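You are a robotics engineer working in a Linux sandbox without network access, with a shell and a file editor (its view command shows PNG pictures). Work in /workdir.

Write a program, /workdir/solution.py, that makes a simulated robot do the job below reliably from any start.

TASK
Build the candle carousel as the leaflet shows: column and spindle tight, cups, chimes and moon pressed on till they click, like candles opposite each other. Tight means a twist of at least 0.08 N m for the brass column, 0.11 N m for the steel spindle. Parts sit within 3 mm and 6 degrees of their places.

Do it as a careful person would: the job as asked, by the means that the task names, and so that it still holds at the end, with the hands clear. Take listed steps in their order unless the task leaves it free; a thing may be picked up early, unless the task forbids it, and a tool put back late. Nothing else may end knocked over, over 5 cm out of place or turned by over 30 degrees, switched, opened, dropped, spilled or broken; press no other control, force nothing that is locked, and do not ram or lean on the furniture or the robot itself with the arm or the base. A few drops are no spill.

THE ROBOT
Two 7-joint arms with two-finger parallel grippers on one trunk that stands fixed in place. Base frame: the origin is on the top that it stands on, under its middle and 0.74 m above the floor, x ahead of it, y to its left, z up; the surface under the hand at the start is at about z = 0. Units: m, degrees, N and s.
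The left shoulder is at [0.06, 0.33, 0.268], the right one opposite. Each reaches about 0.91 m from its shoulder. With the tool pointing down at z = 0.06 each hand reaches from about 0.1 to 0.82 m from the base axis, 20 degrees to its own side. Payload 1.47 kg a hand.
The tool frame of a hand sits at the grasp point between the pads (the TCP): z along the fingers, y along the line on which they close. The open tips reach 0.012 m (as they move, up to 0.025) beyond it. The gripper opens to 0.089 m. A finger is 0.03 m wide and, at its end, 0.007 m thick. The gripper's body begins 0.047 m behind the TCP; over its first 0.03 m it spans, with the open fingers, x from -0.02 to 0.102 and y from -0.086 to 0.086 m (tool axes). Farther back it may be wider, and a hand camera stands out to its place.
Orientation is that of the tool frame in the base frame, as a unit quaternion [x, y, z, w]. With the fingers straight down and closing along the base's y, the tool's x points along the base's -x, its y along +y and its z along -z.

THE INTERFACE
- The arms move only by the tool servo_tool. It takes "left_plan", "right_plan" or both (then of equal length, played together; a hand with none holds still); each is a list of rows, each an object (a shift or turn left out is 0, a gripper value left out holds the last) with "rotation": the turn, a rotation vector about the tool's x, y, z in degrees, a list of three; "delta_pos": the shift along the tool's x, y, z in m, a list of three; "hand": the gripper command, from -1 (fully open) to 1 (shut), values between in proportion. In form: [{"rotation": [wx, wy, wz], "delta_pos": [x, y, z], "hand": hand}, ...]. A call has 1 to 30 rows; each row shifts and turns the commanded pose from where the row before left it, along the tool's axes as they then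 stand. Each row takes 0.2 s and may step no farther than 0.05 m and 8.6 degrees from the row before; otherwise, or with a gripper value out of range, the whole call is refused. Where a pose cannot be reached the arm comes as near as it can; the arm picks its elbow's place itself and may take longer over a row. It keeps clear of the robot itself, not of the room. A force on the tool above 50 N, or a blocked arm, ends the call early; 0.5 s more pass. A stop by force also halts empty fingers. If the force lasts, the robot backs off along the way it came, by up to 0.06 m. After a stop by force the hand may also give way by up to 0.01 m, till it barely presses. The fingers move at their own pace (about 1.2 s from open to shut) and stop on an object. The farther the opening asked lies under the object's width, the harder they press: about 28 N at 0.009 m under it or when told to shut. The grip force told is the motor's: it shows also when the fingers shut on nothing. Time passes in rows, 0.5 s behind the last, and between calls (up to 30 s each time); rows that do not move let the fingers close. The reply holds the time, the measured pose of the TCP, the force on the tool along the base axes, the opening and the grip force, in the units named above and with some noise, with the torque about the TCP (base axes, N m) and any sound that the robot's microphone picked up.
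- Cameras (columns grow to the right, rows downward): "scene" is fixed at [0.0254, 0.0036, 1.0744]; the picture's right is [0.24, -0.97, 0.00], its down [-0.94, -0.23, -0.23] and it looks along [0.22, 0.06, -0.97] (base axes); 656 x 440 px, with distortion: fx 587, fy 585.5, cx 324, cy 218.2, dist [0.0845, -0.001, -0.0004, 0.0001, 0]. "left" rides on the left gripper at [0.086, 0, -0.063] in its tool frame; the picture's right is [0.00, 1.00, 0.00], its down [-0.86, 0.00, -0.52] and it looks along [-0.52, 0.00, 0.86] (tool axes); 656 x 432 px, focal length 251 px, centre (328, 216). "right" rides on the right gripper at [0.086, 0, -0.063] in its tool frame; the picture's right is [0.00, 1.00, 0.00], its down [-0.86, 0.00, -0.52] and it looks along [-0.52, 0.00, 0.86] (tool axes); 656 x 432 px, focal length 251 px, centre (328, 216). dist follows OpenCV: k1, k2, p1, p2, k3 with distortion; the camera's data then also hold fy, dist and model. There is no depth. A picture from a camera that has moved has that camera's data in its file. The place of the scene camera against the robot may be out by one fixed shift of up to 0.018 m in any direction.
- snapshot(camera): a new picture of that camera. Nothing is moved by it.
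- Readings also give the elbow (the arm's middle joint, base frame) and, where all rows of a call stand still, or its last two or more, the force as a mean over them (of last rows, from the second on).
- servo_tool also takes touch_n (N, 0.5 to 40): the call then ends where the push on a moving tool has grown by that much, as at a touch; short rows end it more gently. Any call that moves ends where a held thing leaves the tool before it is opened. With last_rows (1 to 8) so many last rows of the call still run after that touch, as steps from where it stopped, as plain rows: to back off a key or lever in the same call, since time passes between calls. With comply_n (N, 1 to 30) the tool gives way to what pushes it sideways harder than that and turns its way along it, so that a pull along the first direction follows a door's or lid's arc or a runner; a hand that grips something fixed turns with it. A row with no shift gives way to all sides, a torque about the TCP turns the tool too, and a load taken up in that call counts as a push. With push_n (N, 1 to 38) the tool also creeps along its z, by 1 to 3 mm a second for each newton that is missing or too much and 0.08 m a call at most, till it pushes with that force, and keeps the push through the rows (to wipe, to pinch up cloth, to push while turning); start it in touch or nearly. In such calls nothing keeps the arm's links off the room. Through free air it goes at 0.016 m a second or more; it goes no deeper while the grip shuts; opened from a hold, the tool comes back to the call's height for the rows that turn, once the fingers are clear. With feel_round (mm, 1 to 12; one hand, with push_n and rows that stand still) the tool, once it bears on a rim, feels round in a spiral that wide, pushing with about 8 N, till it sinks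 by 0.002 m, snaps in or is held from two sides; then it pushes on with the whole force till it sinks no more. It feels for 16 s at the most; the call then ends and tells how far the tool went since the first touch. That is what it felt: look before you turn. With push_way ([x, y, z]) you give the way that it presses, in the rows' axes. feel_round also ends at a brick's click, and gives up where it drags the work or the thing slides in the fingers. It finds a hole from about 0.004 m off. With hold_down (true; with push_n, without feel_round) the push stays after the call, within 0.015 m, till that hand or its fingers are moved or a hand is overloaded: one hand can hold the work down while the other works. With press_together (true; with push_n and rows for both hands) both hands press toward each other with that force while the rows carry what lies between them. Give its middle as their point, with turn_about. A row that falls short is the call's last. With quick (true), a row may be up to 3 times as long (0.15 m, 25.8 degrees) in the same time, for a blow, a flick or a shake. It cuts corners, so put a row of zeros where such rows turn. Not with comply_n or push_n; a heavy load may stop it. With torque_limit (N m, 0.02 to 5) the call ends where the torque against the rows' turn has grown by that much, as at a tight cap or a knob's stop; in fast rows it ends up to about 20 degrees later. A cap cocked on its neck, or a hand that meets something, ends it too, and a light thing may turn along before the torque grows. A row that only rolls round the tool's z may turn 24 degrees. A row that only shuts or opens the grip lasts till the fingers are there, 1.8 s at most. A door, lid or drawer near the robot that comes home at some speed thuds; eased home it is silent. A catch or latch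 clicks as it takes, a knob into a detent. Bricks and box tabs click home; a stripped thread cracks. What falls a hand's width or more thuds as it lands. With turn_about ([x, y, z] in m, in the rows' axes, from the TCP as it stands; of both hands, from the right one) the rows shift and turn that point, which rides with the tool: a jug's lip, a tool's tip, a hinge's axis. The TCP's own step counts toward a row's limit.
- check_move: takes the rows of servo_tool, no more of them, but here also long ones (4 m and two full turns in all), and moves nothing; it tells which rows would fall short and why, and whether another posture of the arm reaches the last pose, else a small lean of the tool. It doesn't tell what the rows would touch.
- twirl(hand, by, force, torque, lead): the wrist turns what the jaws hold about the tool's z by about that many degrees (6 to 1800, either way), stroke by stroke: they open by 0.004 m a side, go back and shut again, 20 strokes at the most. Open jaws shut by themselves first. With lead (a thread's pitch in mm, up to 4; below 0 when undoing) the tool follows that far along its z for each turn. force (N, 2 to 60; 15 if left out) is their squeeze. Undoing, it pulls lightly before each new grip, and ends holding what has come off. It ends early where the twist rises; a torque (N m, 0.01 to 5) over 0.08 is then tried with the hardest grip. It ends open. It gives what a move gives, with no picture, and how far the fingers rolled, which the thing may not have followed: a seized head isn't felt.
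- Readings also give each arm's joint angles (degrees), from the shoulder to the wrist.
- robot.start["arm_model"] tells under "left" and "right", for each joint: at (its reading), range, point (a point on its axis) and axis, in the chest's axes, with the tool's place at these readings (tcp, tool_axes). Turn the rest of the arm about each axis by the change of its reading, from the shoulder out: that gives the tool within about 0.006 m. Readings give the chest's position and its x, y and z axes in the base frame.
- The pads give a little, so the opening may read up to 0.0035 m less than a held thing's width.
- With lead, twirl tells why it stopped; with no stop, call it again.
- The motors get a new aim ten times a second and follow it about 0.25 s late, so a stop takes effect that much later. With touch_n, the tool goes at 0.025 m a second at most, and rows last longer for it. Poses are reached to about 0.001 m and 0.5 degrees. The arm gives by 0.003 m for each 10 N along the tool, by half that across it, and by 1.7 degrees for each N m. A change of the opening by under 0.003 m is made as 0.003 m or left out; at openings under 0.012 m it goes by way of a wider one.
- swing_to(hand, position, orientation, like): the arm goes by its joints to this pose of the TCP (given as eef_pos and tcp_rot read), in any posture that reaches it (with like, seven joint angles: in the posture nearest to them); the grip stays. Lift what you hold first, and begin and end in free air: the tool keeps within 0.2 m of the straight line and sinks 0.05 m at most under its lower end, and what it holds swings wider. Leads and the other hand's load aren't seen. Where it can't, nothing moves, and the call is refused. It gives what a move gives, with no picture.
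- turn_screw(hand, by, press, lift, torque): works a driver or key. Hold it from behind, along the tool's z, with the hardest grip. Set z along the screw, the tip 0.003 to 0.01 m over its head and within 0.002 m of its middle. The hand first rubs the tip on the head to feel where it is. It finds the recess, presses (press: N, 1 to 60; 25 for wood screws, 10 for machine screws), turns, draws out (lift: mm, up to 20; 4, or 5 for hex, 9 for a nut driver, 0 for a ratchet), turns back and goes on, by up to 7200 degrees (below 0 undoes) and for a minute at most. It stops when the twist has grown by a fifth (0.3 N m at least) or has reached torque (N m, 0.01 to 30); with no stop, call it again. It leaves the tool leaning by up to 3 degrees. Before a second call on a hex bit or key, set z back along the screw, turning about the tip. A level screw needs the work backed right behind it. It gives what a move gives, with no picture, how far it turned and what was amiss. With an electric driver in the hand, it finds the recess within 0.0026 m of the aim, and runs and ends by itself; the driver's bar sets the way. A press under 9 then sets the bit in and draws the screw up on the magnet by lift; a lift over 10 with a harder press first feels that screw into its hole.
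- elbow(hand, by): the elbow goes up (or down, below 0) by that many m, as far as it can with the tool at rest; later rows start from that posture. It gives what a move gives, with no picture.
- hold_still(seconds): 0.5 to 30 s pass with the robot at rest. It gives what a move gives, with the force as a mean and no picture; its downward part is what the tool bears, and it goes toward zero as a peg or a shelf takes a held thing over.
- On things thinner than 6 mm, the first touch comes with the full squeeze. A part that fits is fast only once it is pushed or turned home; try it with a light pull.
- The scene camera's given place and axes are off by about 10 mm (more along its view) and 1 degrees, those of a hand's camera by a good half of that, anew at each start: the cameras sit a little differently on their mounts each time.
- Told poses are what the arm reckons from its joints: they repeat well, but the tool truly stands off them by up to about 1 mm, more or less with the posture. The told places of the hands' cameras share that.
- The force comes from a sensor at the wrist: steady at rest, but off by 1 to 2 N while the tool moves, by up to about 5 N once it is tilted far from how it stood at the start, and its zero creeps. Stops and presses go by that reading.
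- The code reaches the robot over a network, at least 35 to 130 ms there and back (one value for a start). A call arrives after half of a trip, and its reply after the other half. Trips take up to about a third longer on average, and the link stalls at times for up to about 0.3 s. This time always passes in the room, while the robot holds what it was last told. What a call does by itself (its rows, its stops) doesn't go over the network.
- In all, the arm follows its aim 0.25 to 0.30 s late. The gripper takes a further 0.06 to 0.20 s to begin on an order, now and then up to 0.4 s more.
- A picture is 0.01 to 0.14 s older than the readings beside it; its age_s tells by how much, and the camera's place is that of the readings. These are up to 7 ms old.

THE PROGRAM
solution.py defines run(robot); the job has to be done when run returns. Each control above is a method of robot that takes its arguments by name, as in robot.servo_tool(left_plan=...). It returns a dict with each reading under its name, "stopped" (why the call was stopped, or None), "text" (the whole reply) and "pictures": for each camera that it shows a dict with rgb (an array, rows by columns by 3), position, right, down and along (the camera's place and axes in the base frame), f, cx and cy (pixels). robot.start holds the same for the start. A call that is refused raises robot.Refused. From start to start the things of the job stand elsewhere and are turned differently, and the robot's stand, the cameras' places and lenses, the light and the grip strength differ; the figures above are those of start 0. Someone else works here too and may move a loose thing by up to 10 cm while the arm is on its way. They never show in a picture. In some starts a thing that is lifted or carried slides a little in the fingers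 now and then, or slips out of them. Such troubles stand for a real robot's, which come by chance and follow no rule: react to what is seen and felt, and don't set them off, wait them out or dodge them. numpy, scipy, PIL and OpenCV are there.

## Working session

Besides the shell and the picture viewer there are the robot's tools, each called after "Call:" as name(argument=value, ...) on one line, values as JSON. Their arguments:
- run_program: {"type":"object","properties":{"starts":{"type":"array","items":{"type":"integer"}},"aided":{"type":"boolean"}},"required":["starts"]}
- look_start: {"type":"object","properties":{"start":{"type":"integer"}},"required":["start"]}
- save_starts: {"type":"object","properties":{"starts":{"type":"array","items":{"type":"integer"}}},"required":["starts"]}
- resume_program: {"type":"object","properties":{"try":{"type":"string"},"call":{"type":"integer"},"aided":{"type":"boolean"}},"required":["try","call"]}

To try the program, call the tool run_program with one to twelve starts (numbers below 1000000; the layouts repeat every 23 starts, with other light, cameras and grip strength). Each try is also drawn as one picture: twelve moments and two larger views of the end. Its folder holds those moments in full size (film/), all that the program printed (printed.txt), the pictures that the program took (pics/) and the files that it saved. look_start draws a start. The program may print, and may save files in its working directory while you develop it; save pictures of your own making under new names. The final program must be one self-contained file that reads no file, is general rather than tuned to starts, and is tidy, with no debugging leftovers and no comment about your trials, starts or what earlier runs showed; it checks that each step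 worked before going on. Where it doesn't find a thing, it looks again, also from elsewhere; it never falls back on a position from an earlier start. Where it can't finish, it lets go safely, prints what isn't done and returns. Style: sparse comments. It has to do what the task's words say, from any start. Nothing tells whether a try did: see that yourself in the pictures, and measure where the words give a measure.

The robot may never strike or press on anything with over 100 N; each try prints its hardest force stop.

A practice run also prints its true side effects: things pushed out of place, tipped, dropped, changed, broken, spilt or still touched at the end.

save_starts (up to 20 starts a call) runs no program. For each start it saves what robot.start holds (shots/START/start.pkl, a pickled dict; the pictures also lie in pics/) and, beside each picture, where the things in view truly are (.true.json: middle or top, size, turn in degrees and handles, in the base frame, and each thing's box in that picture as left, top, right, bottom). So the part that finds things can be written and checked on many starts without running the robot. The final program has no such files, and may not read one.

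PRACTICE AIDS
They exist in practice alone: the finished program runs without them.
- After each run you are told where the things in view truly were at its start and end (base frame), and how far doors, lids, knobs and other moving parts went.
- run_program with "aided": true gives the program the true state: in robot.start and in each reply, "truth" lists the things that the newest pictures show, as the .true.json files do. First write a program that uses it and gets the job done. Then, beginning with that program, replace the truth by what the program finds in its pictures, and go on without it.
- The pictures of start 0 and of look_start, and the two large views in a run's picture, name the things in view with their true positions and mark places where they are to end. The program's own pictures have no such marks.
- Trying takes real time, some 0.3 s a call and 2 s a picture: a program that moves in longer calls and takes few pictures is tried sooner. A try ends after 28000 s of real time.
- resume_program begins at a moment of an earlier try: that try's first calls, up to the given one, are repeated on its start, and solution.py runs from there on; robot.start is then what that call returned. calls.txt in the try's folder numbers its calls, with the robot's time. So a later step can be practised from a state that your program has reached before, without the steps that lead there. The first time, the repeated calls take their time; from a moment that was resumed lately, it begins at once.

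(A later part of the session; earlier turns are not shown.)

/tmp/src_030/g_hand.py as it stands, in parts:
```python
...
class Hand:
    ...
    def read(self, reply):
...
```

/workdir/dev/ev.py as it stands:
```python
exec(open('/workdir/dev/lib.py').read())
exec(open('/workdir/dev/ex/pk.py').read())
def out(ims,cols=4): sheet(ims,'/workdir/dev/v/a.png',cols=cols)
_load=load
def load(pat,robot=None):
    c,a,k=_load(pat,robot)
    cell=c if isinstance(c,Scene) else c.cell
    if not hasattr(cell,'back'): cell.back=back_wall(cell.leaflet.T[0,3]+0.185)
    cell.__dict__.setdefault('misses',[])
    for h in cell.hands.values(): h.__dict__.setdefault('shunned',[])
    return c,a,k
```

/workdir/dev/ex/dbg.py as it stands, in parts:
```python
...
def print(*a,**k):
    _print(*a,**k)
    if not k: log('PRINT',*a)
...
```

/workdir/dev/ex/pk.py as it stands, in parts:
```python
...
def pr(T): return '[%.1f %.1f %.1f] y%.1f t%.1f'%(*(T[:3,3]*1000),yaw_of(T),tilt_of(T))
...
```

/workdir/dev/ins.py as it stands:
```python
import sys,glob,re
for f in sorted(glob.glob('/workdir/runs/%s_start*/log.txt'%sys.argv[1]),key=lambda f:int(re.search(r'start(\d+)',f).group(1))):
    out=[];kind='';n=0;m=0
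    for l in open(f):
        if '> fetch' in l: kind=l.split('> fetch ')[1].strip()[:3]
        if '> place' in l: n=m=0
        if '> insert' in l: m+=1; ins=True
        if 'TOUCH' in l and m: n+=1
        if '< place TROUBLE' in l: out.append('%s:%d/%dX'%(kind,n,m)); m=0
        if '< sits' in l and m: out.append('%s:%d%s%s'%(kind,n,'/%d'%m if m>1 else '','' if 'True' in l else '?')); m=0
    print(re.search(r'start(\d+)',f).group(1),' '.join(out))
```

Call:
run_program(starts=[0,1,3,4,5,13,14,17,18,19,20,21], aided=true)

```text
start 0: the program ran to its end; ended at 1803 s after 1139 calls; force stops 0; side effects: none; picture: runs/030_start0/film.png
truly, at the start (base frame, m): carousel base middle [0.259, 0.071, 0.013], turned -34.0 degrees; purple spell candle middle [0.205, 0.416, 0.054], turned -90.0 degrees; white spell candle middle [0.275, 0.416, 0.054], turned -90.0 degrees; purple spell candle middle [0.345, 0.416, 0.054], turned -90.0 degrees; white spell candle middle [0.415, 0.416, 0.054], turned -90.0 degrees; bell bar middle [0.172, -0.118, 0.028], turned 103.0 degrees; rotor hub middle [0.359, -0.094, 0.035], turned -27.0 degrees; rotor vane middle [0.071, -0.189, 0.01], turned -135.0 degrees; rotor vane middle [0.252, -0.273, 0.02], turned -90.0 degrees; rotor vane middle [0.31, -0.273, 0.02], turned -90.0 degrees; rotor vane middle [0.368, -0.273, 0.02], turned -90.0 degrees; rotor vane middle [0.468, -0.306, 0.01], turned -113.0 degrees; candle cup middle [0.205, 0.341, 0.032], turned -90.0 degrees; candle cup middle [0.275, 0.341, 0.032], turned -90.0 degrees; candle cup middle [0.345, 0.341, 0.032], turned -90.0 degrees; candle cup middle [0.415, 0.341, 0.032], turned -90.0 degrees
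truly, at the end (base frame, m): carousel base middle [0.259, 0.071, 0.013], turned -34.0 degrees; purple spell candle middle [0.27, 0.014, 0.077], turned -173.0 degrees; white spell candle middle [0.202, 0.06, 0.077], turned 23.0 degrees; purple spell candle middle [0.247, 0.128, 0.077], turned -146.0 degrees; white spell candle middle [0.316, 0.082, 0.077], turned -159.0 degrees; bell bar middle [0.259, 0.071, 0.099], turned 56.0 degrees; rotor hub middle [0.259, 0.071, 0.175], turned -12.0 degrees; rotor vane middle [0.248, 0.019, 0.178], turned -102.0 degrees; rotor vane middle [0.206, 0.065, 0.177], turned -174.0 degrees; rotor vane middle [0.305, 0.044, 0.178], turned -30.0 degrees; rotor vane middle [0.298, 0.107, 0.177], turned 42.0 degrees; rotor vane middle [0.237, 0.12, 0.177], turned 114.0 degrees; candle cup middle [0.202, 0.06, 0.028], turned 10.0 degrees; candle cup middle [0.316, 0.082, 0.028], turned 38.0 degrees; candle cup middle [0.248, 0.128, 0.028], turned 138.0 degrees; candle cup middle [0.27, 0.014, 0.028], turned -145.0 degrees
Trouble: the bar isn't where it was.
The carousel is built.
end: unfitted 0 calls 1124 t 1803 wall 2889 cpu 165

start 1: the program ran to its end; ended at 3119 s after 1696 calls; force stops 0; side effects: none; picture: runs/030_start1/film.png
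truly, at the start (base frame, m): carousel base middle [0.294, 0.037, 0.013], turned 124.0 degrees; purple spell candle middle [0.249, 0.358, 0.054], turned -88.0 degrees; white spell candle middle [0.319, 0.36, 0.054], turned -88.0 degrees; purple spell candle middle [0.388, 0.363, 0.054], turned -88.0 degrees; white spell candle middle [0.458, 0.365, 0.054], turned -88.0 degrees; bell bar middle [0.16, -0.207, 0.01], turned -54.0 degrees; rotor hub middle [0.425, -0.169, 0.035], turned -96.0 degrees; rotor vane middle [0.196, -0.358, 0.014], turned -48.0 degrees; rotor vane middle [0.302, -0.323, 0.02], turned -90.0 degrees; rotor vane middle [0.36, -0.323, 0.02], turned -90.0 degrees; rotor vane middle [0.465, -0.387, 0.01], turned 167.0 degrees; rotor vane middle [0.477, -0.229, 0.018], turned 180.0 degrees; candle cup middle [0.251, 0.283, 0.032], turned -88.0 degrees; candle cup middle [0.321, 0.285, 0.032], turned -88.0 degrees; candle cup middle [0.391, 0.288, 0.032], turned -88.0 degrees; candle cup middle [0.461, 0.29, 0.032], turned -88.0 degrees
truly, at the end (base frame, m): carousel base middle [0.294, 0.037, 0.013], turned 124.0 degrees; purple spell candle middle [0.351, 0.026, 0.077], turned -21.0 degrees; white spell candle middle [0.282, -0.02, 0.077], turned -147.0 degrees; purple spell candle middle [0.237, 0.049, 0.077], turned 164.0 degrees; white spell candle middle [0.305, 0.094, 0.077], turned 177.0 degrees; bell bar middle [0.294, 0.037, 0.099], turned -56.0 degrees; rotor hub middle [0.294, 0.037, 0.175], turned -73.0 degrees; rotor vane middle [0.344, 0.019, 0.175], turned -19.0 degrees; rotor vane middle [0.293, -0.016, 0.175], turned -92.0 degrees; rotor vane middle [0.326, 0.079, 0.178], turned 53.0 degrees; rotor vane middle [0.46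, -0.385, 0.01], turned 166.0 degrees; rotor vane middle [0.243, 0.022, 0.178], turned -164.0 degrees; candle cup middle [0.282, -0.019, 0.028], turned -108.0 degrees; candle cup middle [0.305, 0.094, 0.028], turned 6.0 degrees; candle cup middle [0.237, 0.049, 0.028], turned 170.0 degrees; candle cup middle [0.35, 0.026, 0.028], turned 12.0 degrees
Trouble: the vane doesn't come to lie well.
Trouble: the vane doesn't come to lie well.
Trouble: the vane doesn't come to lie well.
Trouble: the vane doesn't come to lie well.
Trouble: the vane doesn't come to lie well.
Trouble: the vane doesn't come to lie well.
Trouble: no vane was found.
ERR TimeoutError('cap') [('search', 1903), ('more_views', 1900), ('scan', 1854), ('look', 1832), ('snap', 1122), ('call', 1802)]
end: unfitted 2 calls 1688 t 3119 wall 4503 cpu 612

start 3: the program ran to its end; ended at 1838 s after 1165 calls; force stops 0; side effects: none; picture: runs/030_start3/film.png
truly, at the start (base frame, m): carousel base middle [0.333, 0.035, 0.013], turned 100.0 degrees; purple spell candle middle [0.255, 0.366, 0.054], turned -90.0 degrees; white spell candle middle [0.325, 0.366, 0.054], turned -90.0 degrees; purple spell candle middle [0.395, 0.366, 0.054], turned -90.0 degrees; white spell candle middle [0.465, 0.366, 0.054], turned -90.0 degrees; bell bar middle [0.172, -0.204, 0.019], turned 149.0 degrees; rotor hub middle [0.416, -0.167, 0.035], turned 170.0 degrees; rotor vane middle [0.171, -0.332, 0.01], turned -139.0 degrees; rotor vane middle [0.3, -0.31, 0.02], turned -90.0 degrees; rotor vane middle [0.358, -0.309, 0.02], turned -90.0 degrees; rotor vane middle [0.416, -0.308, 0.02], turned -89.0 degrees; rotor vane middle [0.498, -0.32, 0.014], turned 127.0 degrees; candle cup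 middle [0.255, 0.291, 0.032], turned -90.0 degrees; candle cup middle [0.325, 0.291, 0.032], turned -90.0 degrees; candle cup middle [0.395, 0.291, 0.032], turned -90.0 degrees; candle cup middle [0.465, 0.291, 0.032], turned -90.0 degrees
truly, at the end (base frame, m): carousel base middle [0.333, 0.035, 0.013], turned 100.0 degrees; purple spell candle middle [0.367, 0.083, 0.077], turned -17.0 degrees; white spell candle middle [0.286, 0.069, 0.077], turned -126.0 degrees; purple spell candle middle [0.299, -0.012, 0.077], turned 173.0 degrees; white spell candle middle [0.381, 0.002, 0.077], turned 25.0 degrees; bell bar middle [0.333, 0.036, 0.099], turned -171.0 degrees; rotor hub middle [0.333, 0.035, 0.175], turned 174.0 degrees; rotor vane middle [0.285, 0.057, 0.178], turned 156.0 degrees; rotor vane middle [0.36, -0.011, 0.177], turned -60.0 degrees; rotor vane middle [0.385, 0.046, 0.178], turned 12.0 degrees; rotor vane middle [0.297, -0.005, 0.177], turned -132.0 degrees; rotor vane middle [0.339, 0.088, 0.178], turned 84.0 degrees; candle cup middle [0.367, 0.083, 0.028], turned 136.0 degrees; candle cup middle [0.38, 0.002, 0.028], turned -6.0 degrees; candle cup middle [0.3, -0.012, 0.028], turned 156.0 degrees; candle cup middle [0.286, 0.069, 0.028], turned 158.0 degrees
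Trouble: the vane slipped out of the fingers.
Trouble: the right hand fell short of its aim.
Trouble: the right hand fell short of its aim.
The carousel is built.
end: unfitted 0 calls 1152 t 1838 wall 3038 cpu 221

start 4: the program ran to its end; ended at 1729 s after 1125 calls; force stops 0; side effects: none; picture: runs/030_start4/film.png
truly, at the start (base frame, m): carousel base middle [0.295, 0.047, 0.013], turned 4.0 degrees; purple spell candle middle [0.345, 0.416, 0.054], turned -90.0 degrees; white spell candle middle [0.415, 0.416, 0.054], turned -90.0 degrees; bell bar middle [0.135, -0.083, 0.02], turned -42.0 degrees; rotor hub middle [0.355, -0.134, 0.035], turned -90.0 degrees; rotor vane middle [0.018, -0.204, 0.01], turned 161.0 degrees; rotor vane middle [0.252, -0.273, 0.02], turned -90.0 degrees; rotor vane middle [0.31, -0.273, 0.02], turned -90.0 degrees; rotor vane middle [0.368, -0.273, 0.02], turned -90.0 degrees; rotor vane middle [0.455, -0.267, 0.014], turned -144.0 degrees; candle cup middle [0.205, 0.341, 0.032], turned -90.0 degrees; candle cup middle [0.275, 0.341, 0.032], turned -90.0 degrees; candle cup middle [0.345, 0.341, 0.032], turned -90.0 degrees; candle cup middle [0.415, 0.341, 0.032], turned -90.0 degrees; brass column middle [0.38, 0.261, 0.058], turned -90.0 degrees; steel spindle middle [0.27, 0.261, 0.044], turned -90.0 degrees
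truly, at the end (base frame, m): carousel base middle [0.295, 0.047, 0.013], turned 4.0 degrees; purple spell candle middle [0.258, 0.004, 0.077], turned 157.0 degrees; white spell candle middle [0.339, 0.009, 0.077], turned -109.0 degrees; purple spell candle middle [0.334, 0.091, 0.077], turned -175.0 degrees; white spell candle middle [0.251, 0.085, 0.077], turned -128.0 degrees; bell bar middle [0.295, 0.047, 0.099], turned -177.0 degrees; rotor hub middle [0.295, 0.047, 0.175], turned -101.0 degrees; rotor vane middle [0.343, 0.069, 0.179], turned 25.0 degrees; rotor vane middle [0.288, 0.1, 0.178], turned 97.0 degrees; rotor vane middle [0.243, 0.057, 0.176], turned 169.0 degrees; rotor vane middle [0.331, 0.008, 0.178], turned -47.0 degrees; rotor vane middle [0.269, 0.0, 0.176], turned -119.0 degrees; candle cup middle [0.257, 0.003, 0.028], turned 162.0 degrees; candle cup middle [0.333, 0.091, 0.028], turned -25.0 degrees; candle cup middle [0.339, 0.009, 0.028], turned 163.0 degrees; candle cup middle [0.251, 0.085, 0.028], turned -31.0 degrees
The carousel is built.
end: unfitted 0 calls 1116 t 1729 wall 2971 cpu 176

start 5: the program ran to its end; ended at 1683 s after 1057 calls; force stops 0; side effects: none; picture: runs/030_start5/film.png
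truly, at the start (base frame, m): carousel base middle [0.351, -0.058, 0.013], turned -169.0 degrees; purple spell candle middle [0.255, 0.266, 0.054], turned -90.0 degrees; white spell candle middle [0.325, 0.266, 0.054], turned -90.0 degrees; purple spell candle middle [0.395, 0.266, 0.054], turned -90.0 degrees; white spell candle middle [0.465, 0.266, 0.054], turned -90.0 degrees; bell bar middle [0.196, -0.278, 0.009], turned 86.0 degrees; rotor hub middle [0.411, -0.341, 0.035], turned 169.0 degrees; rotor vane middle [0.302, -0.423, 0.02], turned -90.0 degrees; rotor vane middle [0.36, -0.423, 0.02], turned -90.0 degrees; rotor vane middle [0.418, -0.423, 0.02], turned -90.0 degrees; rotor vane middle [0.437, -0.241, 0.014], turned -159.0 degrees; candle cup middle [0.255, 0.191, 0.032], turned -90.0 degrees; candle cup middle [0.325, 0.191, 0.032], turned -90.0 degrees; candle cup middle [0.395, 0.191, 0.032], turned -90.0 degrees; candle cup middle [0.465, 0.191, 0.032], turned -90.0 degrees; brass column middle [0.43, 0.111, 0.058], turned -90.0 degrees
truly, at the end (base frame, m): carousel base middle [0.351, -0.058, 0.013], turned -169.0 degrees; purple spell candle middle [0.302, -0.026, 0.077], turned 166.0 degrees; white spell candle middle [0.319, -0.106, 0.077], turned -162.0 degrees; purple spell candle middle [0.399, -0.09, 0.077], turned -49.0 degrees; white spell candle middle [0.383, -0.01, 0.077], turned -5.0 degrees; bell bar middle [0.351, -0.058, 0.099], turned -78.0 degrees; rotor hub middle [0.351, -0.058, 0.175], turned -168.0 degrees; rotor vane middle [0.339, -0.006, 0.178], turned 102.0 degrees; rotor vane middle [0.297, -0.053, 0.177], turned 174.0 degrees; rotor vane middle [0.396, -0.031, 0.178], turned 30.0 degrees; rotor vane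 middle [0.391, -0.093, 0.177], turned -42.0 degrees; rotor vane middle [0.329, -0.107, 0.177], turned -114.0 degrees; candle cup middle [0.302, -0.026, 0.028], turned 159.0 degrees; candle cup middle [0.383, -0.01, 0.028], turned 9.0 degrees; candle cup middle [0.399, -0.09, 0.028], turned 6.0 degrees; candle cup middle [0.319, -0.106, 0.028], turned -133.0 degrees
The carousel is built.
end: unfitted 0 calls 1054 t 1683 wall 2625 cpu 99

start 13: the program ran to its end; ended at 1832 s after 1160 calls; force stops 0; side effects: none; picture: runs/030_start13/film.png
truly, at the start (base frame, m): carousel base middle [0.351, -0.123, 0.013], turned 6.0 degrees; white spell candle middle [0.325, 0.216, 0.054], turned -90.0 degrees; purple spell candle middle [0.395, 0.216, 0.054], turned -90.0 degrees; white spell candle middle [0.465, 0.216, 0.054], turned -90.0 degrees; bell bar middle [0.178, -0.37, 0.009], turned 81.0 degrees; rotor hub middle [0.493, -0.474, 0.035], turned 93.0 degrees; rotor vane middle [0.244, -0.473, 0.02], turned -90.0 degrees; rotor vane middle [0.148, -0.496, 0.01], turned -49.0 degrees; rotor vane middle [0.36, -0.473, 0.02], turned -90.0 degrees; rotor vane middle [0.418, -0.473, 0.02], turned -90.0 degrees; rotor vane middle [0.503, -0.405, 0.014], turned 173.0 degrees; candle cup middle [0.325, 0.141, 0.032], turned -90.0 degrees; candle cup middle [0.395, 0.141, 0.032], turned -90.0 degrees; candle cup middle [0.465, 0.141, 0.032], turned -90.0 degrees; brass column middle [0.43, 0.061, 0.058], turned -90.0 degrees; steel spindle middle [0.32, 0.061, 0.044], turned -90.0 degrees
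truly, at the end (base frame, m): carousel base middle [0.352, -0.123, 0.013], turned 7.0 degrees; purple spell candle middle [0.316, -0.168, 0.077], turned 9.0 degrees; white spell candle middle [0.397, -0.159, 0.077], turned -65.0 degrees; purple spell candle middle [0.388, -0.077, 0.077], turned -58.0 degrees; white spell candle middle [0.306, -0.087, 0.077], turned -133.0 degrees; bell bar middle [0.352, -0.123, 0.099], turned 7.0 degrees; rotor hub middle [0.352, -0.123, 0.175], turned 125.0 degrees; rotor vane middle [0.395, -0.092, 0.178], turned 35.0 degrees; rotor vane middle [0.298, -0.122, 0.177], turned 179.0 degrees; rotor vane middle [0.336, -0.072, 0.177], turned 107.0 degrees; rotor vane middle [0.394, -0.155, 0.178], turned -37.0 degrees; rotor vane middle [0.334, -0.173, 0.178], turned -109.0 degrees; candle cup middle [0.388, -0.077, 0.028], turned -13.0 degrees; candle cup middle [0.316, -0.168, 0.028], turned -49.0 degrees; candle cup middle [0.397, -0.159, 0.028], turned 52.0 degrees; candle cup middle [0.306, -0.087, 0.028], turned -140.0 degrees
Trouble: the vane slipped out of the fingers.
The carousel is built.
end: unfitted 0 calls 1160 t 1832 wall 2933 cpu 179

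start 14: the program ran to its end; ended at 1831 s after 1192 calls; force stops 0; side effects: none; picture: runs/030_start14/film.png
truly, at the start (base frame, m): carousel base middle [0.368, -0.093, 0.013], turned -36.0 degrees; purple spell candle middle [0.247, 0.276, 0.054], turned -88.0 degrees; white spell candle middle [0.317, 0.278, 0.054], turned -88.0 degrees; purple spell candle middle [0.387, 0.28, 0.054], turned -88.0 degrees; white spell candle middle [0.457, 0.282, 0.054], turned -88.0 degrees; bell bar middle [0.197, -0.236, 0.01], turned 76.0 degrees; rotor hub middle [0.471, -0.323, 0.035], turned 71.0 degrees; rotor vane middle [0.128, -0.477, 0.01], turned -141.0 degrees; rotor vane middle [0.302, -0.423, 0.02], turned -90.0 degrees; rotor vane middle [0.36, -0.423, 0.02], turned -90.0 degrees; rotor vane middle [0.418, -0.423, 0.02], turned -90.0 degrees; rotor vane middle [0.476, -0.423, 0.02], turned -90.0 degrees; candle cup middle [0.25, 0.201, 0.032], turned -88.0 degrees; candle cup middle [0.32, 0.203, 0.032], turned -88.0 degrees; candle cup middle [0.389, 0.205, 0.032], turned -88.0 degrees; candle cup middle [0.459, 0.207, 0.032], turned -88.0 degrees
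truly, at the end (base frame, m): carousel base middle [0.368, -0.092, 0.013], turned -36.0 degrees; purple spell candle middle [0.377, -0.15, 0.077], turned -161.0 degrees; white spell candle middle [0.426, -0.083, 0.077], turned -136.0 degrees; purple spell candle middle [0.359, -0.035, 0.077], turned 177.0 degrees; white spell candle middle [0.311, -0.101, 0.077], turned 172.0 degrees; bell bar middle [0.368, -0.092, 0.099], turned 55.0 degrees; rotor hub middle [0.368, -0.092, 0.175], turned 77.0 degrees; rotor vane middle [0.396, -0.047, 0.178], turned 59.0 degrees; rotor vane middle [0.373, -0.145, 0.177], turned -85.0 degrees; rotor vane middle [0.333, -0.052, 0.178], turned 131.0 degrees; rotor vane middle [0.319, -0.113, 0.178], turned -157.0 degrees; rotor vane middle [0.42, -0.104, 0.177], turned -13.0 degrees; candle cup middle [0.425, -0.083, 0.028], turned -36.0 degrees; candle cup middle [0.311, -0.101, 0.028], turned 149.0 degrees; candle cup middle [0.377, -0.149, 0.028], turned 1.0 degrees; candle cup middle [0.359, -0.035, 0.028], turned 11.0 degrees
Trouble: the vane slipped out of the fingers.
Trouble: the right hand was stopped: stopped (right hand): the held thing left the tool; the commanded pose is now the measured one.
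Trouble: the fingers met something on their way to the moon.
The carousel is built.
end: unfitted 0 calls 1186 t 1831 wall 3033 cpu 189

start 17: the program ran to its end; ended at 1664 s after 1080 calls; force stops 0; side effects: none; picture: runs/030_start17/film.png
truly, at the start (base frame, m): carousel base middle [0.362, -0.086, 0.013], turned -86.0 degrees; purple spell candle middle [0.255, 0.266, 0.054], turned -90.0 degrees; white spell candle middle [0.325, 0.266, 0.054], turned -90.0 degrees; purple spell candle middle [0.395, 0.266, 0.054], turned -90.0 degrees; white spell candle middle [0.465, 0.266, 0.054], turned -90.0 degrees; bell bar middle [0.173, -0.276, 0.01], turned 58.0 degrees; rotor hub middle [0.47, -0.222, 0.027], turned 14.0 degrees; rotor vane middle [0.233, -0.393, 0.014], turned 16.0 degrees; rotor vane middle [0.487, -0.345, 0.014], turned -174.0 degrees; rotor vane middle [0.418, -0.423, 0.02], turned -90.0 degrees; rotor vane middle [0.476, -0.423, 0.02], turned -90.0 degrees; candle cup middle [0.255, 0.191, 0.032], turned -90.0 degrees; candle cup middle [0.325, 0.191, 0.032], turned -90.0 degrees; candle cup middle [0.395, 0.191, 0.032], turned -90.0 degrees; candle cup middle [0.465, 0.191, 0.032], turned -90.0 degrees; brass column middle [0.43, 0.111, 0.058], turned -90.0 degrees
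truly, at the end (base frame, m): carousel base middle [0.362, -0.086, 0.013], turned -86.0 degrees; purple spell candle middle [0.324, -0.13, 0.077], turned 173.0 degrees; white spell candle middle [0.405, -0.124, 0.077], turned -178.0 degrees; purple spell candle middle [0.4, -0.043, 0.077], turned -168.0 degrees; white spell candle middle [0.318, -0.048, 0.077], turned -59.0 degrees; bell bar middle [0.362, -0.086, 0.099], turned 3.0 degrees; rotor hub middle [0.362, -0.086, 0.175], turned 29.0 degrees; rotor vane middle [0.388, -0.132, 0.179], turned -61.0 degrees; rotor vane middle [0.326, -0.124, 0.18], turned -133.0 degrees; rotor vane middle [0.369, -0.033, 0.175], turned 83.0 degrees; rotor vane middle [0.314, -0.063, 0.177], turned 155.0 degrees; rotor vane middle [0.414, -0.075, 0.176], turned 11.0 degrees; candle cup middle [0.323, -0.129, 0.028], turned -79.0 degrees; candle cup middle [0.4, -0.042, 0.028], turned 20.0 degrees; candle cup middle [0.405, -0.124, 0.028], turned 57.0 degrees; candle cup middle [0.318, -0.047, 0.028], turned -120.0 degrees
Trouble: the vane slipped out of the fingers.
Trouble: the moon slipped out of the fingers.
The carousel is built.
end: unfitted 0 calls 1073 t 1664 wall 2719 cpu 96

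start 18: the program ran to its end; ended at 1648 s after 1101 calls; force stops 0; side effects: none; picture: runs/030_start18/film.png
truly, at the start (base frame, m): carousel base middle [0.37, 0.069, 0.013], turned 29.0 degrees; purple spell candle middle [0.24, 0.416, 0.054], turned -86.0 degrees; white spell candle middle [0.31, 0.42, 0.054], turned -86.0 degrees; purple spell candle middle [0.379, 0.425, 0.054], turned -86.0 degrees; white spell candle middle [0.449, 0.429, 0.054], turned -86.0 degrees; bell bar middle [0.25, -0.149, 0.028], turned -90.0 degrees; rotor hub middle [0.419, -0.169, 0.035], turned 60.0 degrees; rotor vane middle [0.295, -0.318, 0.014], turned 49.0 degrees; rotor vane middle [0.134, -0.192, 0.01], turned 30.0 degrees; rotor vane middle [0.36, -0.273, 0.02], turned -90.0 degrees; rotor vane middle [0.418, -0.273, 0.02], turned -90.0 degrees; rotor vane middle [0.476, -0.273, 0.02], turned -90.0 degrees; candle cup middle [0.244, 0.341, 0.032], turned -86.0 degrees; candle cup middle [0.314, 0.345, 0.032], turned -86.0 degrees; candle cup middle [0.384, 0.35, 0.032], turned -86.0 degrees; candle cup middle [0.454, 0.354, 0.032], turned -86.0 degrees
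truly, at the end (base frame, m): carousel base middle [0.369, 0.069, 0.013], turned 29.0 degrees; purple spell candle middle [0.314, 0.085, 0.077], turned 171.0 degrees; white spell candle middle [0.354, 0.013, 0.077], turned -158.0 degrees; purple spell candle middle [0.426, 0.053, 0.077], turned -49.0 degrees; white spell candle middle [0.385, 0.125, 0.077], turned -5.0 degrees; bell bar middle [0.37, 0.069, 0.099], turned -61.0 degrees; rotor hub middle [0.369, 0.069, 0.175], turned 59.0 degrees; rotor vane middle [0.41, 0.104, 0.177], turned 41.0 degrees; rotor vane middle [0.358, 0.017, 0.177], turned -103.0 degrees; rotor vane middle [0.348, 0.118, 0.178], turned 113.0 degrees; rotor vane middle [0.316, 0.064, 0.178], turned -175.0 degrees; rotor vane middle [0.415, 0.042, 0.177], turned -31.0 degrees; candle cup middle [0.314, 0.085, 0.028], turned -115.0 degrees; candle cup middle [0.354, 0.013, 0.028], turned -173.0 degrees; candle cup middle [0.425, 0.053, 0.028], turned -5.0 degrees; candle cup middle [0.385, 0.125, 0.028], turned -161.0 degrees
Trouble: the moon slipped out of the fingers.
The carousel is built.
end: unfitted 0 calls 1099 t 1648 wall 2775 cpu 155

start 19: the program ran to its end; ended at 1588 s after 1033 calls; force stops 0; side effects: none; picture: runs/030_start19/film.png
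truly, at the start (base frame, m): carousel base middle [0.303, -0.001, 0.013], turned 117.0 degrees; purple spell candle middle [0.254, 0.372, 0.054], turned -91.0 degrees; white spell candle middle [0.324, 0.37, 0.054], turned -91.0 degrees; purple spell candle middle [0.394, 0.369, 0.054], turned -91.0 degrees; white spell candle middle [0.464, 0.367, 0.054], turned -91.0 degrees; bell bar middle [0.168, -0.223, 0.01], turned 41.0 degrees; rotor hub middle [0.474, -0.203, 0.035], turned 7.0 degrees; rotor vane middle [0.208, -0.362, 0.014], turned -10.0 degrees; rotor vane middle [0.302, -0.323, 0.02], turned -90.0 degrees; rotor vane middle [0.36, -0.323, 0.02], turned -90.0 degrees; rotor vane middle [0.418, -0.323, 0.02], turned -90.0 degrees; rotor vane middle [0.52, -0.374, 0.006], turned 43.0 degrees; candle cup middle [0.252, 0.297, 0.032], turned -91.0 degrees; candle cup middle [0.322, 0.295, 0.032], turned -91.0 degrees; candle cup middle [0.392, 0.294, 0.032], turned -91.0 degrees; candle cup middle [0.462, 0.292, 0.032], turned -91.0 degrees
truly, at the end (base frame, m): carousel base middle [0.303, -0.001, 0.013], turned 117.0 degrees; purple spell candle middle [0.248, 0.017, 0.077], turned 170.0 degrees; white spell candle middle [0.321, 0.054, 0.077], turned -155.0 degrees; purple spell candle middle [0.358, -0.019, 0.077], turned -176.0 degrees; white spell candle middle [0.285, -0.056, 0.077], turned -158.0 degrees; bell bar middle [0.303, 0.0, 0.099], turned -62.0 degrees; rotor hub middle [0.303, -0.001, 0.175], turned 22.0 degrees; rotor vane middle [0.356, 0.003, 0.177], turned 4.0 degrees; rotor vane middle [0.262, -0.035, 0.179], turned -140.0 degrees; rotor vane middle [0.317, 0.051, 0.176], turned 76.0 degrees; rotor vane middle [0.323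, -0.05, 0.178], turned -68.0 degrees; rotor vane middle [0.258, 0.028, 0.178], turned 148.0 degrees; candle cup middle [0.358, -0.019, 0.028], turned 30.0 degrees; candle cup middle [0.248, 0.017, 0.028], turned 163.0 degrees; candle cup middle [0.321, 0.054, 0.028], turned -6.0 degrees; candle cup middle [0.285, -0.056, 0.028], turned -116.0 degrees
Trouble: the cup isn't where it was.
The carousel is built.
end: unfitted 0 calls 1030 t 1588 wall 2688 cpu 152

start 20: the program ran to its end; ended at 3288 s after 1848 calls; force stops 0; side effects: none; picture: runs/030_start20/film.png
truly, at the start (base frame, m): carousel base middle [0.339, -0.151, 0.013], turned 79.0 degrees; purple spell candle middle [0.254, 0.213, 0.054], turned -91.0 degrees; white spell candle middle [0.324, 0.211, 0.054], turned -91.0 degrees; purple spell candle middle [0.394, 0.21, 0.054], turned -91.0 degrees; white spell candle middle [0.464, 0.208, 0.054], turned -91.0 degrees; bell bar middle [0.179, -0.341, 0.01], turned -114.0 degrees; rotor hub middle [0.4, -0.382, 0.035], turned 86.0 degrees; rotor vane middle [0.083, -0.432, 0.01], turned -83.0 degrees; rotor vane middle [0.287, -0.504, 0.018], turned 59.0 degrees; rotor vane middle [0.358, -0.507, 0.018], turned 64.0 degrees; rotor vane middle [0.418, -0.473, 0.02], turned -90.0 degrees; rotor vane middle [0.476, -0.473, 0.02], turned -90.0 degrees; candle cup middle [0.252, 0.138, 0.032], turned -91.0 degrees; candle cup middle [0.322, 0.136, 0.032], turned -91.0 degrees; candle cup middle [0.392, 0.135, 0.032], turned -91.0 degrees; candle cup middle [0.462, 0.133, 0.032], turned -91.0 degrees
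truly, at the end (base frame, m): carousel base middle [0.339, -0.15, 0.013], turned 79.0 degrees; purple spell candle middle [0.291, -0.183, 0.077], turned -166.0 degrees; white spell candle middle [0.372, -0.199, 0.077], turned -162.0 degrees; purple spell candle middle [0.387, -0.118, 0.077], turned -74.0 degrees; white spell candle middle [0.306, -0.103, 0.077], turned -158.0 degrees; bell bar middle [0.339, -0.15, 0.099], turned 169.0 degrees; rotor hub middle [0.339, -0.151, 0.175], turned 103.0 degrees; rotor vane middle [0.367, -0.196, 0.177], turned -59.0 degrees; rotor vane middle [0.344, -0.098, 0.178], turned 85.0 degrees; rotor vane middle [0.304, -0.191, 0.178], turned -131.0 degrees; rotor vane middle [0.391, -0.139, 0.176], turned 13.0 degrees; rotor vane middle [0.29, -0.13, 0.179], turned 157.0 degrees; candle cup middle [0.306, -0.103, 0.028], turned 40.0 degrees; candle cup middle [0.372, -0.198, 0.028], turned -88.0 degrees; candle cup middle [0.387, -0.118, 0.028], turned 106.0 degrees; candle cup middle [0.291, -0.183, 0.028], turned 115.0 degrees
Trouble: the bar slipped out of the fingers.
Trouble: the cup slipped out of the fingers.
Trouble: the cup doesn't come to lie well.
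Trouble: the cup doesn't come to lie well.
Trouble: the cup doesn't come to lie well.
Trouble: the cup doesn't come to lie well.
Trouble: the cup doesn't come to lie well.
Trouble: the cup doesn't come to lie well.
Trouble: the cup doesn't come to lie well.
Trouble: the cup doesn't come to lie well.
Trouble: the cup slipped out of the fingers.
Trouble: the moon slipped out of the fingers.
ERR TimeoutError('cap') [('_tr', 2495), ('travel', 1090), ('<genexpr>', 1090), ('glide', 1068), ('swing', 1053), ('call', 1802)]
end: unfitted 1 calls 1840 t 3288 wall 4503 cpu 532

start 21: the program ran to its end; ended at 2215 s after 1416 calls; force stops 0; side effects: none; picture: runs/030_start21/film.png
truly, at the start (base frame, m): carousel base middle [0.357, 0.057, 0.013], turned 175.0 degrees; purple spell candle middle [0.201, 0.413, 0.054], turned -90.0 degrees; white spell candle middle [0.271, 0.414, 0.054], turned -90.0 degrees; purple spell candle middle [0.341, 0.414, 0.054], turned -90.0 degrees; white spell candle middle [0.411, 0.414, 0.054], turned -90.0 degrees; bell bar middle [0.119, -0.129, 0.01], turned -29.0 degrees; rotor hub middle [0.355, -0.134, 0.035], turned -90.0 degrees; rotor vane middle [0.017, -0.185, 0.01], turned 168.0 degrees; rotor vane middle [0.11, -0.181, 0.01], turned 167.0 degrees; rotor vane middle [0.31, -0.273, 0.02], turned -90.0 degrees; rotor vane middle [0.368, -0.273, 0.02], turned -90.0 degrees; rotor vane middle [0.426, -0.273, 0.02], turned -90.0 degrees; candle cup middle [0.202, 0.338, 0.032], turned -90.0 degrees; candle cup middle [0.272, 0.339, 0.032], turned -90.0 degrees; candle cup middle [0.342, 0.339, 0.032], turned -90.0 degrees; candle cup middle [0.412, 0.339, 0.032], turned -90.0 degrees
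truly, at the end (base frame, m): carousel base middle [0.354, 0.059, 0.013], turned 178.0 degrees; purple spell candle middle [0.312, 0.019, 0.077], turned 152.0 degrees; white spell candle middle [0.393, 0.016, 0.077], turned -166.0 degrees; purple spell candle middle [0.396, 0.098, 0.077], turned -9.0 degrees; white spell candle middle [0.315, 0.102, 0.077], turned -17.0 degrees; bell bar middle [0.354, 0.059, 0.099], turned -2.0 degrees; rotor hub middle [0.354, 0.059, 0.175], turned -102.0 degrees; rotor vane middle [0.328, 0.012, 0.177], turned -120.0 degrees; rotor vane middle [0.403, 0.08, 0.177], turned 24.0 degrees; rotor vane middle [0.39, 0.019, 0.176], turned -48.0 degrees; rotor vane middle [0.302, 0.069, 0.179], turned 168.0 degrees; rotor vane middle [0.348, 0.112, 0.179], turned 96.0 degrees; candle cup middle [0.393, 0.016, 0.028], turned 158.0 degrees; candle cup middle [0.314, 0.101, 0.028], turned 18.0 degrees; candle cup middle [0.311, 0.02, 0.028], turned -165.0 degrees; candle cup middle [0.396, 0.098, 0.028], turned 43.0 degrees
Trouble: the cup didn't click.
Trouble: the cup didn't go in.
The carousel is built.
end: unfitted 0 calls 1397 t 2215 wall 3762 cpu 192
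```

```bash
cd /workdir; python3 dev/ins.py 030; grep -v '  \. ' runs/030_start1/log.txt | awk '/fetch vane/{n++} n>=5' | head -70 | cut -c1-190
```

```text
0 col:1 bar:1 spi:1 chi:1 chi:1 cup:1 cup:1 cup:1 cup:1 pur:1 pur:2 whi:1 whi:1 hub:1 van:1? van:1 van:1 van:1 van:1 moo:1
1 col:1 bar:1 spi:1 chi:1 chi:1 cup:1 cup:1 cup:1 cup:1 pur:1 pur:1 whi:1 whi:1 hub:1 van:1 van:3 van:1 van:3
3 col:1 bar:1 spi:1 chi:1 chi:1 cup:1 cup:1 cup:1 cup:1 pur:1 pur:1 whi:1 whi:1 hub:1 van:1 van:1 van:1 van:1/2? van:1 moo:1
4 col:1 bar:1 spi:1 chi:1 chi:1 cup:1 cup:1 cup:1 cup:1 pur:1 pur:2 whi:1 whi:1? hub:1 van:10/4 van:4/2 van:1 van:1 van:5/2 moo:1
5 col:1 bar:4/2 spi:1 chi:1 chi:1 cup:1 cup:1 cup:1 cup:1 pur:1 pur:1 whi:1 whi:1 hub:1 van:1 van:1 van:1 van:1 van:1 moo:1
13 col:1 bar:6/2 spi:1 chi:1 chi:1 cup:1 cup:1 cup:1 cup:1 pur:1 pur:1 whi:1? whi:1 hub:1 van:2 van:1 van:1 van:1 van:4/2 moo:1
14 col:1 bar:2 spi:1 chi:1 chi:1 cup:1 cup:1 cup:1 cup:1 pur:1 pur:3 whi:3/2 whi:1 hub:1 van:4/2 van:3 van:1 van:1 van:4/2 moo:1
17 col:1 bar:1 spi:1 chi:1 chi:1 cup:1 cup:1 cup:1 cup:1 pur:1 pur:2 whi:1 whi:1 hub:1 van:1 van:1 van:1 van:1 van:1 moo:3
18 col:1 bar:1 spi:3 chi:1 chi:1 cup:1 cup:1 cup:1 cup:1 pur:1 pur:1 whi:1 whi:1 hub:1 van:1 van:1 van:1 van:1 van:1 moo:1
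19 col:1 bar:1 spi:1 chi:1 chi:1 cup:1 cup:1 cup:1 cup:1 pur:1 pur:1 whi:1 whi:1 hub:1 van:1 van:1 van:1 van:1 van:1 moo:1
20 col:1 bar:1 spi:1 chi:1 chi:1 cup:0/0X cup:1 cup:1 cup:1 cup:1 pur:1 pur:1 whi:1 whi:3 hub:1 van:1 van:1 van:1 van:1 van:1
21 col:1 bar:1 spi:1 chi:1 chi:1 cup:1 cup:1 cup:1 cup:3/1X cup:15/5X cup:3 pur:1 pur:1 whi:1 whi:1 hub:1 van:1 van:1 van:4/3 van:1 van:1 moo:1
#916 t1400 > fetch vane
#916 t1400 > inspect vane
#923 t1409 < inspect 2 views m0.65 -> [497.4 -394.4 2.0] y156.3 t88.9 m0.64 moved [-0.1 -0.2 -0.2 | 0.2 -0.2 -0.3] TRUE d[-0.4 -0.4 -1.4] y167.0 t90 
#923 t1409 > drag right vane
#930 t1427 < fetch None cpu 4.7
#930 t1427 > fetch vane
#930 t1427 > inspect vane
#936 t1432 < inspect 2 views m0.64 GONE [497.4 -444.4 2.0] y156.3 t88.9 cpu 1.4
#936 t1432 > search
#936 t1432 > identify
#936 t1432 < identify 2 views, missing [] cpu 6.5
#936 t1432 > inspect vane
#943 t1449 < inspect 2 views m0.62 -> [496.6 -395.4 2.2] y156.0 t88.8 m0.59 moved [0.2 0.7 0.3 | -1.1 0.9 0.1] TRUE d[-1.2 -0.9 -1.5] y167.0 t90 
#943 t1449 < search [] cpu 7.4
#943 t1449 > inspect vane
#949 t1456 < inspect 2 views m0.59 -> [496.7 -394.9 3.3] y157.0 t91.1 m0.59 moved [0.1 -1.1 -0.4 | -2.1 -0.9 0.4] TRUE d[-1.2 -0.9 -0.7] y167.0 t90 
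#949 t1456 > drag right vane
#957 t1474 < fetch None cpu 14.4
#957 t1474 > fetch vane
#957 t1474 > inspect vane
#963 t1479 < inspect 2 views m0.59 -> [496.4 -394.8 1.9] y156.8 t89.5 m0.66 moved [10.8 4.2 -48.7 | 1.7 -0.3 -0.8] TRUE d[-0.4 -0.1 -1.6] y167.0 t90 cpu 1.0
#963 t1479 > drag right vane
#971 t1497 < fetch None cpu 5.2
#971 t1497 PRINT Trouble: the vane doesn't come to lie well.
#971 t1497 > recover
#972 t1500 > search
#972 t1500 < search [] 
#972 t1500 > fetch vane
#972 t1500 > inspect vane
#978 t1508 < inspect 2 views m0.66 -> [496.5 -395.4 2.2] y156.8 t91.5 m0.58 moved [10.3 1.2 -48.3 | -2.1 0.2 0.6] TRUE d[-0.4 -0.5 -1.6] y167.0 t90 cpu 1.3
#978 t1508 > drag right vane
#986 t1529 < fetch None cpu 5.1
#986 t1529 > fetch vane
#986 t1529 > inspect vane
#993 t1534 < inspect 2 views m0.58 GONE [496.5 -445.4 2.2] y156.8 t91.5 cpu 1.5
#993 t1534 > search
#993 t1534 > identify
#993 t1534 < identify 2 views, missing [] cpu 7.9
#993 t1534 > inspect vane
#1000 t1553 < inspect 2 views m0.60 -> [495.3 -395.8 1.8] y154.7 t88.9 m0.51 moved [-0.3 1.6 1.1 | 0.8 1.6 -1.3] TRUE d[-0.2 -1.  -1.4] y167.0 t90 cpu 1.4
#1000 t1553 < search [] cpu 9.3
#1000 t1553 > inspect vane
#1008 t1566 < inspect 2 views m0.51 -> [495.7 -395.1 2.2] y156.3 t88.9 m0.66 moved [-0.1 -0.4 -0.8 | 0.2 -0.9 0.7] TRUE d[-0.1 -0.8 -1.5] y167.0 t90 
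#1008 t1566 > drag right vane
#1016 t1582 < fetch None cpu 15.3
#1016 t1582 > fetch vane
#1016 t1582 > inspect vane
#1024 t1589 < inspect 2 views m0.66 GONE [495.7 -445.1 2.2] y156.3 t88.9 cpu 1.5
#1024 t1589 > search
#1024 t1589 > identify
#1024 t1589 < identify 2 views, missing [] cpu 8.6
#1024 t1589 > inspect vane
#1031 t1610 < inspect 2 views m0.58 -> [495.2 -395.1 2.1] y155.5 t89.7 m0.59 moved [-0.2 1.3 0.4 | 2.5 1.1 -1.9] TRUE d[-0.5 -0.8 -1.1] y167.0 t90 
#1031 t1610 < search [] cpu 9.3
#1031 t1610 > inspect vane
#1038 t1620 < inspect 2 views m0.59 -> [495.4 -394.5 2.0] y156.5 t89.0 m0.65 moved [-0.1 0.1 -0.6 | 0.7 -0.2 0.7] TRUE d[-0.3 -0.3 -1.6] y167.0 t90 
#1038 t1620 > drag right vane
#1046 t1639 < fetch None cpu 15.8
#1046 t1639 PRINT Trouble: the vane doesn't come to lie well.
#1046 t1639 > recover
#1047 t1642 > search
#1047 t1642 < search [] 
#1047 t1642 > fetch vane
#1047 t1642 > inspect vane
#1054 t1651 < inspect 2 views m0.65 -> [495.0 -395.0 3.3] y157.7 t87.1 m0.55 moved [11.5 0.1 -48.1 | 1.9 0.7 1.6] TRUE d[-0.8 -0.4 -1.4] y167.0 t90 cpu 1.5
#1054 t1651 > drag right vane
#1062 t1674 < fetch None cpu 5.6
#1062 t1674 > fetch vane
#1062 t1674 > inspect vane
#1068 t1679 < inspect 2 views m0.55 GONE [495.0 -445.0 3.3] y157.7 t87.1 cpu 1.4
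```

```bash
cd /workdir; sed -n '/^#923 t1409 > drag/,/^#930 t1427 < fetch/p;/^#949 t1456 > drag/,/^#957 t1474 < fetch/p;/^#963 t1479 > drag/,/^#971 t1497 < fetch/p' runs/030_start1/log.txt | cut -c1-260; cat > /tmp/w.py <<'E'
exec(open('/workdir/dev/ev.py').read())
fs=[f for f in sorted(glob.glob('/workdir/runs/030_start1/raw/09[1-3]*.png'))]
print(fs)
out([cv2.imread(f) for f in fs[-4:]],2)
c,a,k=load('030_start1/ev/0916_fetch.pkl')
print([pr(b.T) for b in c.boards],[(p.kind,pr(p.T)) for p in c.parts if not p.host],pr(c.leaflet.T))
E
python3 /tmp/w.py
```

```text
#923 t1409 > drag right vane
#924 t1414   . servo r [ 444.6 -396.2  104.9] F [ 0.5  0.3 -0.2] Mz -0.03 o 13.9 
#925 t1416   . servo r [ 444.5 -396.2  104.8] F [ 0.5  0.2 -0.3] Mz -0.03 o 0.0 
#926 t1419   . swing r [ 483.2 -406.4  100.2] F [ 0.5  0.  -0.3] Mz -0.01 o 0.0 q [ -5   4  -5 136   0  41  35] off 2
#927 t1420   . servo r [ 483.1 -406.4   45.2] F [ 0.4  0.  -0.5] Mz -0.01 o 0.0 
#928 t1422   . servo r [ 484.3 -406.4   38.7] F [0.3 0.3 0.9] Mz -0.01 o 0.0  !! stopped in row 7 (right hand): TOUCH; 
#929 t1426   . servo r [ 483.1 -456.6   24.4] F [0.5 0.4 0.4] Mz -0.02 o 0.0 
#930 t1427   . servo r [ 482.4 -455.9  100.1] F [ 0.2 -0.1 -0.5] Mz -0.01 o 0.0 
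#930 t1427 < fetch None cpu 4.7
#949 t1456 > drag right vane
#950 t1462   . servo r [ 496.8 -376.8  104.3] F [ 0.3  0.1 -0.6] Mz -0.02 o 0.0 
#951 t1462   . servo r [ 496.9 -376.9  104.3] F [ 0.4 -0.  -0.6] Mz -0.05 o 0.0 
#952 t1465   . swing r [ 446.  -367.7  171.1] F [ 0.3 -0.3 -0.5] Mz -0.01 o 0.0 q [-13 -12   7 139   2  52  37] off 1
#953 t1466   . swing r [ 478.7 -408.1  100.1] F [ 0.6  0.4 -0.1] Mz -0.01 o 0.0 q [-16   3   6 136   0  41  49] off 6
#954 t1467   . servo r [ 478.6 -407.8   45.7] F [ 0.6  0.1 -0.4] Mz -0.02 o 0.0 
#955 t1469   . servo r [ 479.5 -407.7   39.2] F [ 0.4 -0.2  0. ] Mz -0.01 o 0.0  !! stopped in row 7 (right hand): TOUCH; 
#956 t1472   . servo r [ 479.3 -457.4   24.2] F [1.2 0.8 1.8] Mz -0.02 o 0.0 
#957 t1474   . servo r [ 478.5 -457.3   98.8] F [ 0.3 -0.2 -0.1] Mz -0.02 o 0.0 
#957 t1474 < fetch None cpu 14.4
#963 t1479 > drag right vane
#964 t1484   . servo r [ 450.8 -462.9  104.5] F [0.3 0.  0. ] Mz 0.01 o 0.0 
#965 t1485   . servo r [ 450.8 -462.8  104.3] F [ 0.4 -0.1 -0.1] Mz 0.03 o 0.0 
#966 t1487   . swing r [ 454.7 -409.6  171.2] F [ 0.4  0.  -0.2] Mz -0.02 o 0.0 q [-10  -9  -1 136  -1  52  49] off 1
#967 t1488   . swing r [ 481.5 -406.5  100.4] F [ 0.  -0.3 -0.4] Mz 0.00 o 0.0 q [ -9   4  -1 136   0  41  35] off 4
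#968 t1490   . servo r [ 482.1 -406.5   44.8] F [ 0.2  0.  -0.3] Mz 0.00 o 0.0 
#969 t1492   . servo r [ 483.2 -406.7   38.7] F [ 0.3 -0.2  0.6] Mz -0.01 o 0.0  !! stopped in row 8 (right hand): TOUCH; 
#970 t1495   . servo r [ 482.5 -456.2   24.2] F [0.6 1.3 2.4] Mz -0.02 o 0.0 
#971 t1497   . servo r [ 482.  -456.7   99.5] F [ 0.  -0.2 -0.3] Mz -0.01 o 0.0 
#971 t1497 < fetch None cpu 5.2
['/workdir/runs/030_start1/raw/0913.png', '/workdir/runs/030_start1/raw/0916.png', '/workdir/runs/030_start1/raw/0919.png', '/workdir/runs/030_start1/raw/0923.png', '/workdir/runs/030_start1/raw/0932.png', '/workdir/runs/030_start1/raw/0936.png']
['[355.7 285.7 -0.8] y2.0 t0.0', '[359.4 -258.5 -0.6] y0.0 t0.0'] [('base', '[292.6 36.6 0.0] y34.0 t0.0'), ('moon', '[508.9 -307.2 25.6] y-56.3 t99.2'), ('vane', '[497.2 -394.5 1.9] y156.4 t89.1')] [525.4 88.1 1.3] y0.6 t0.0
```

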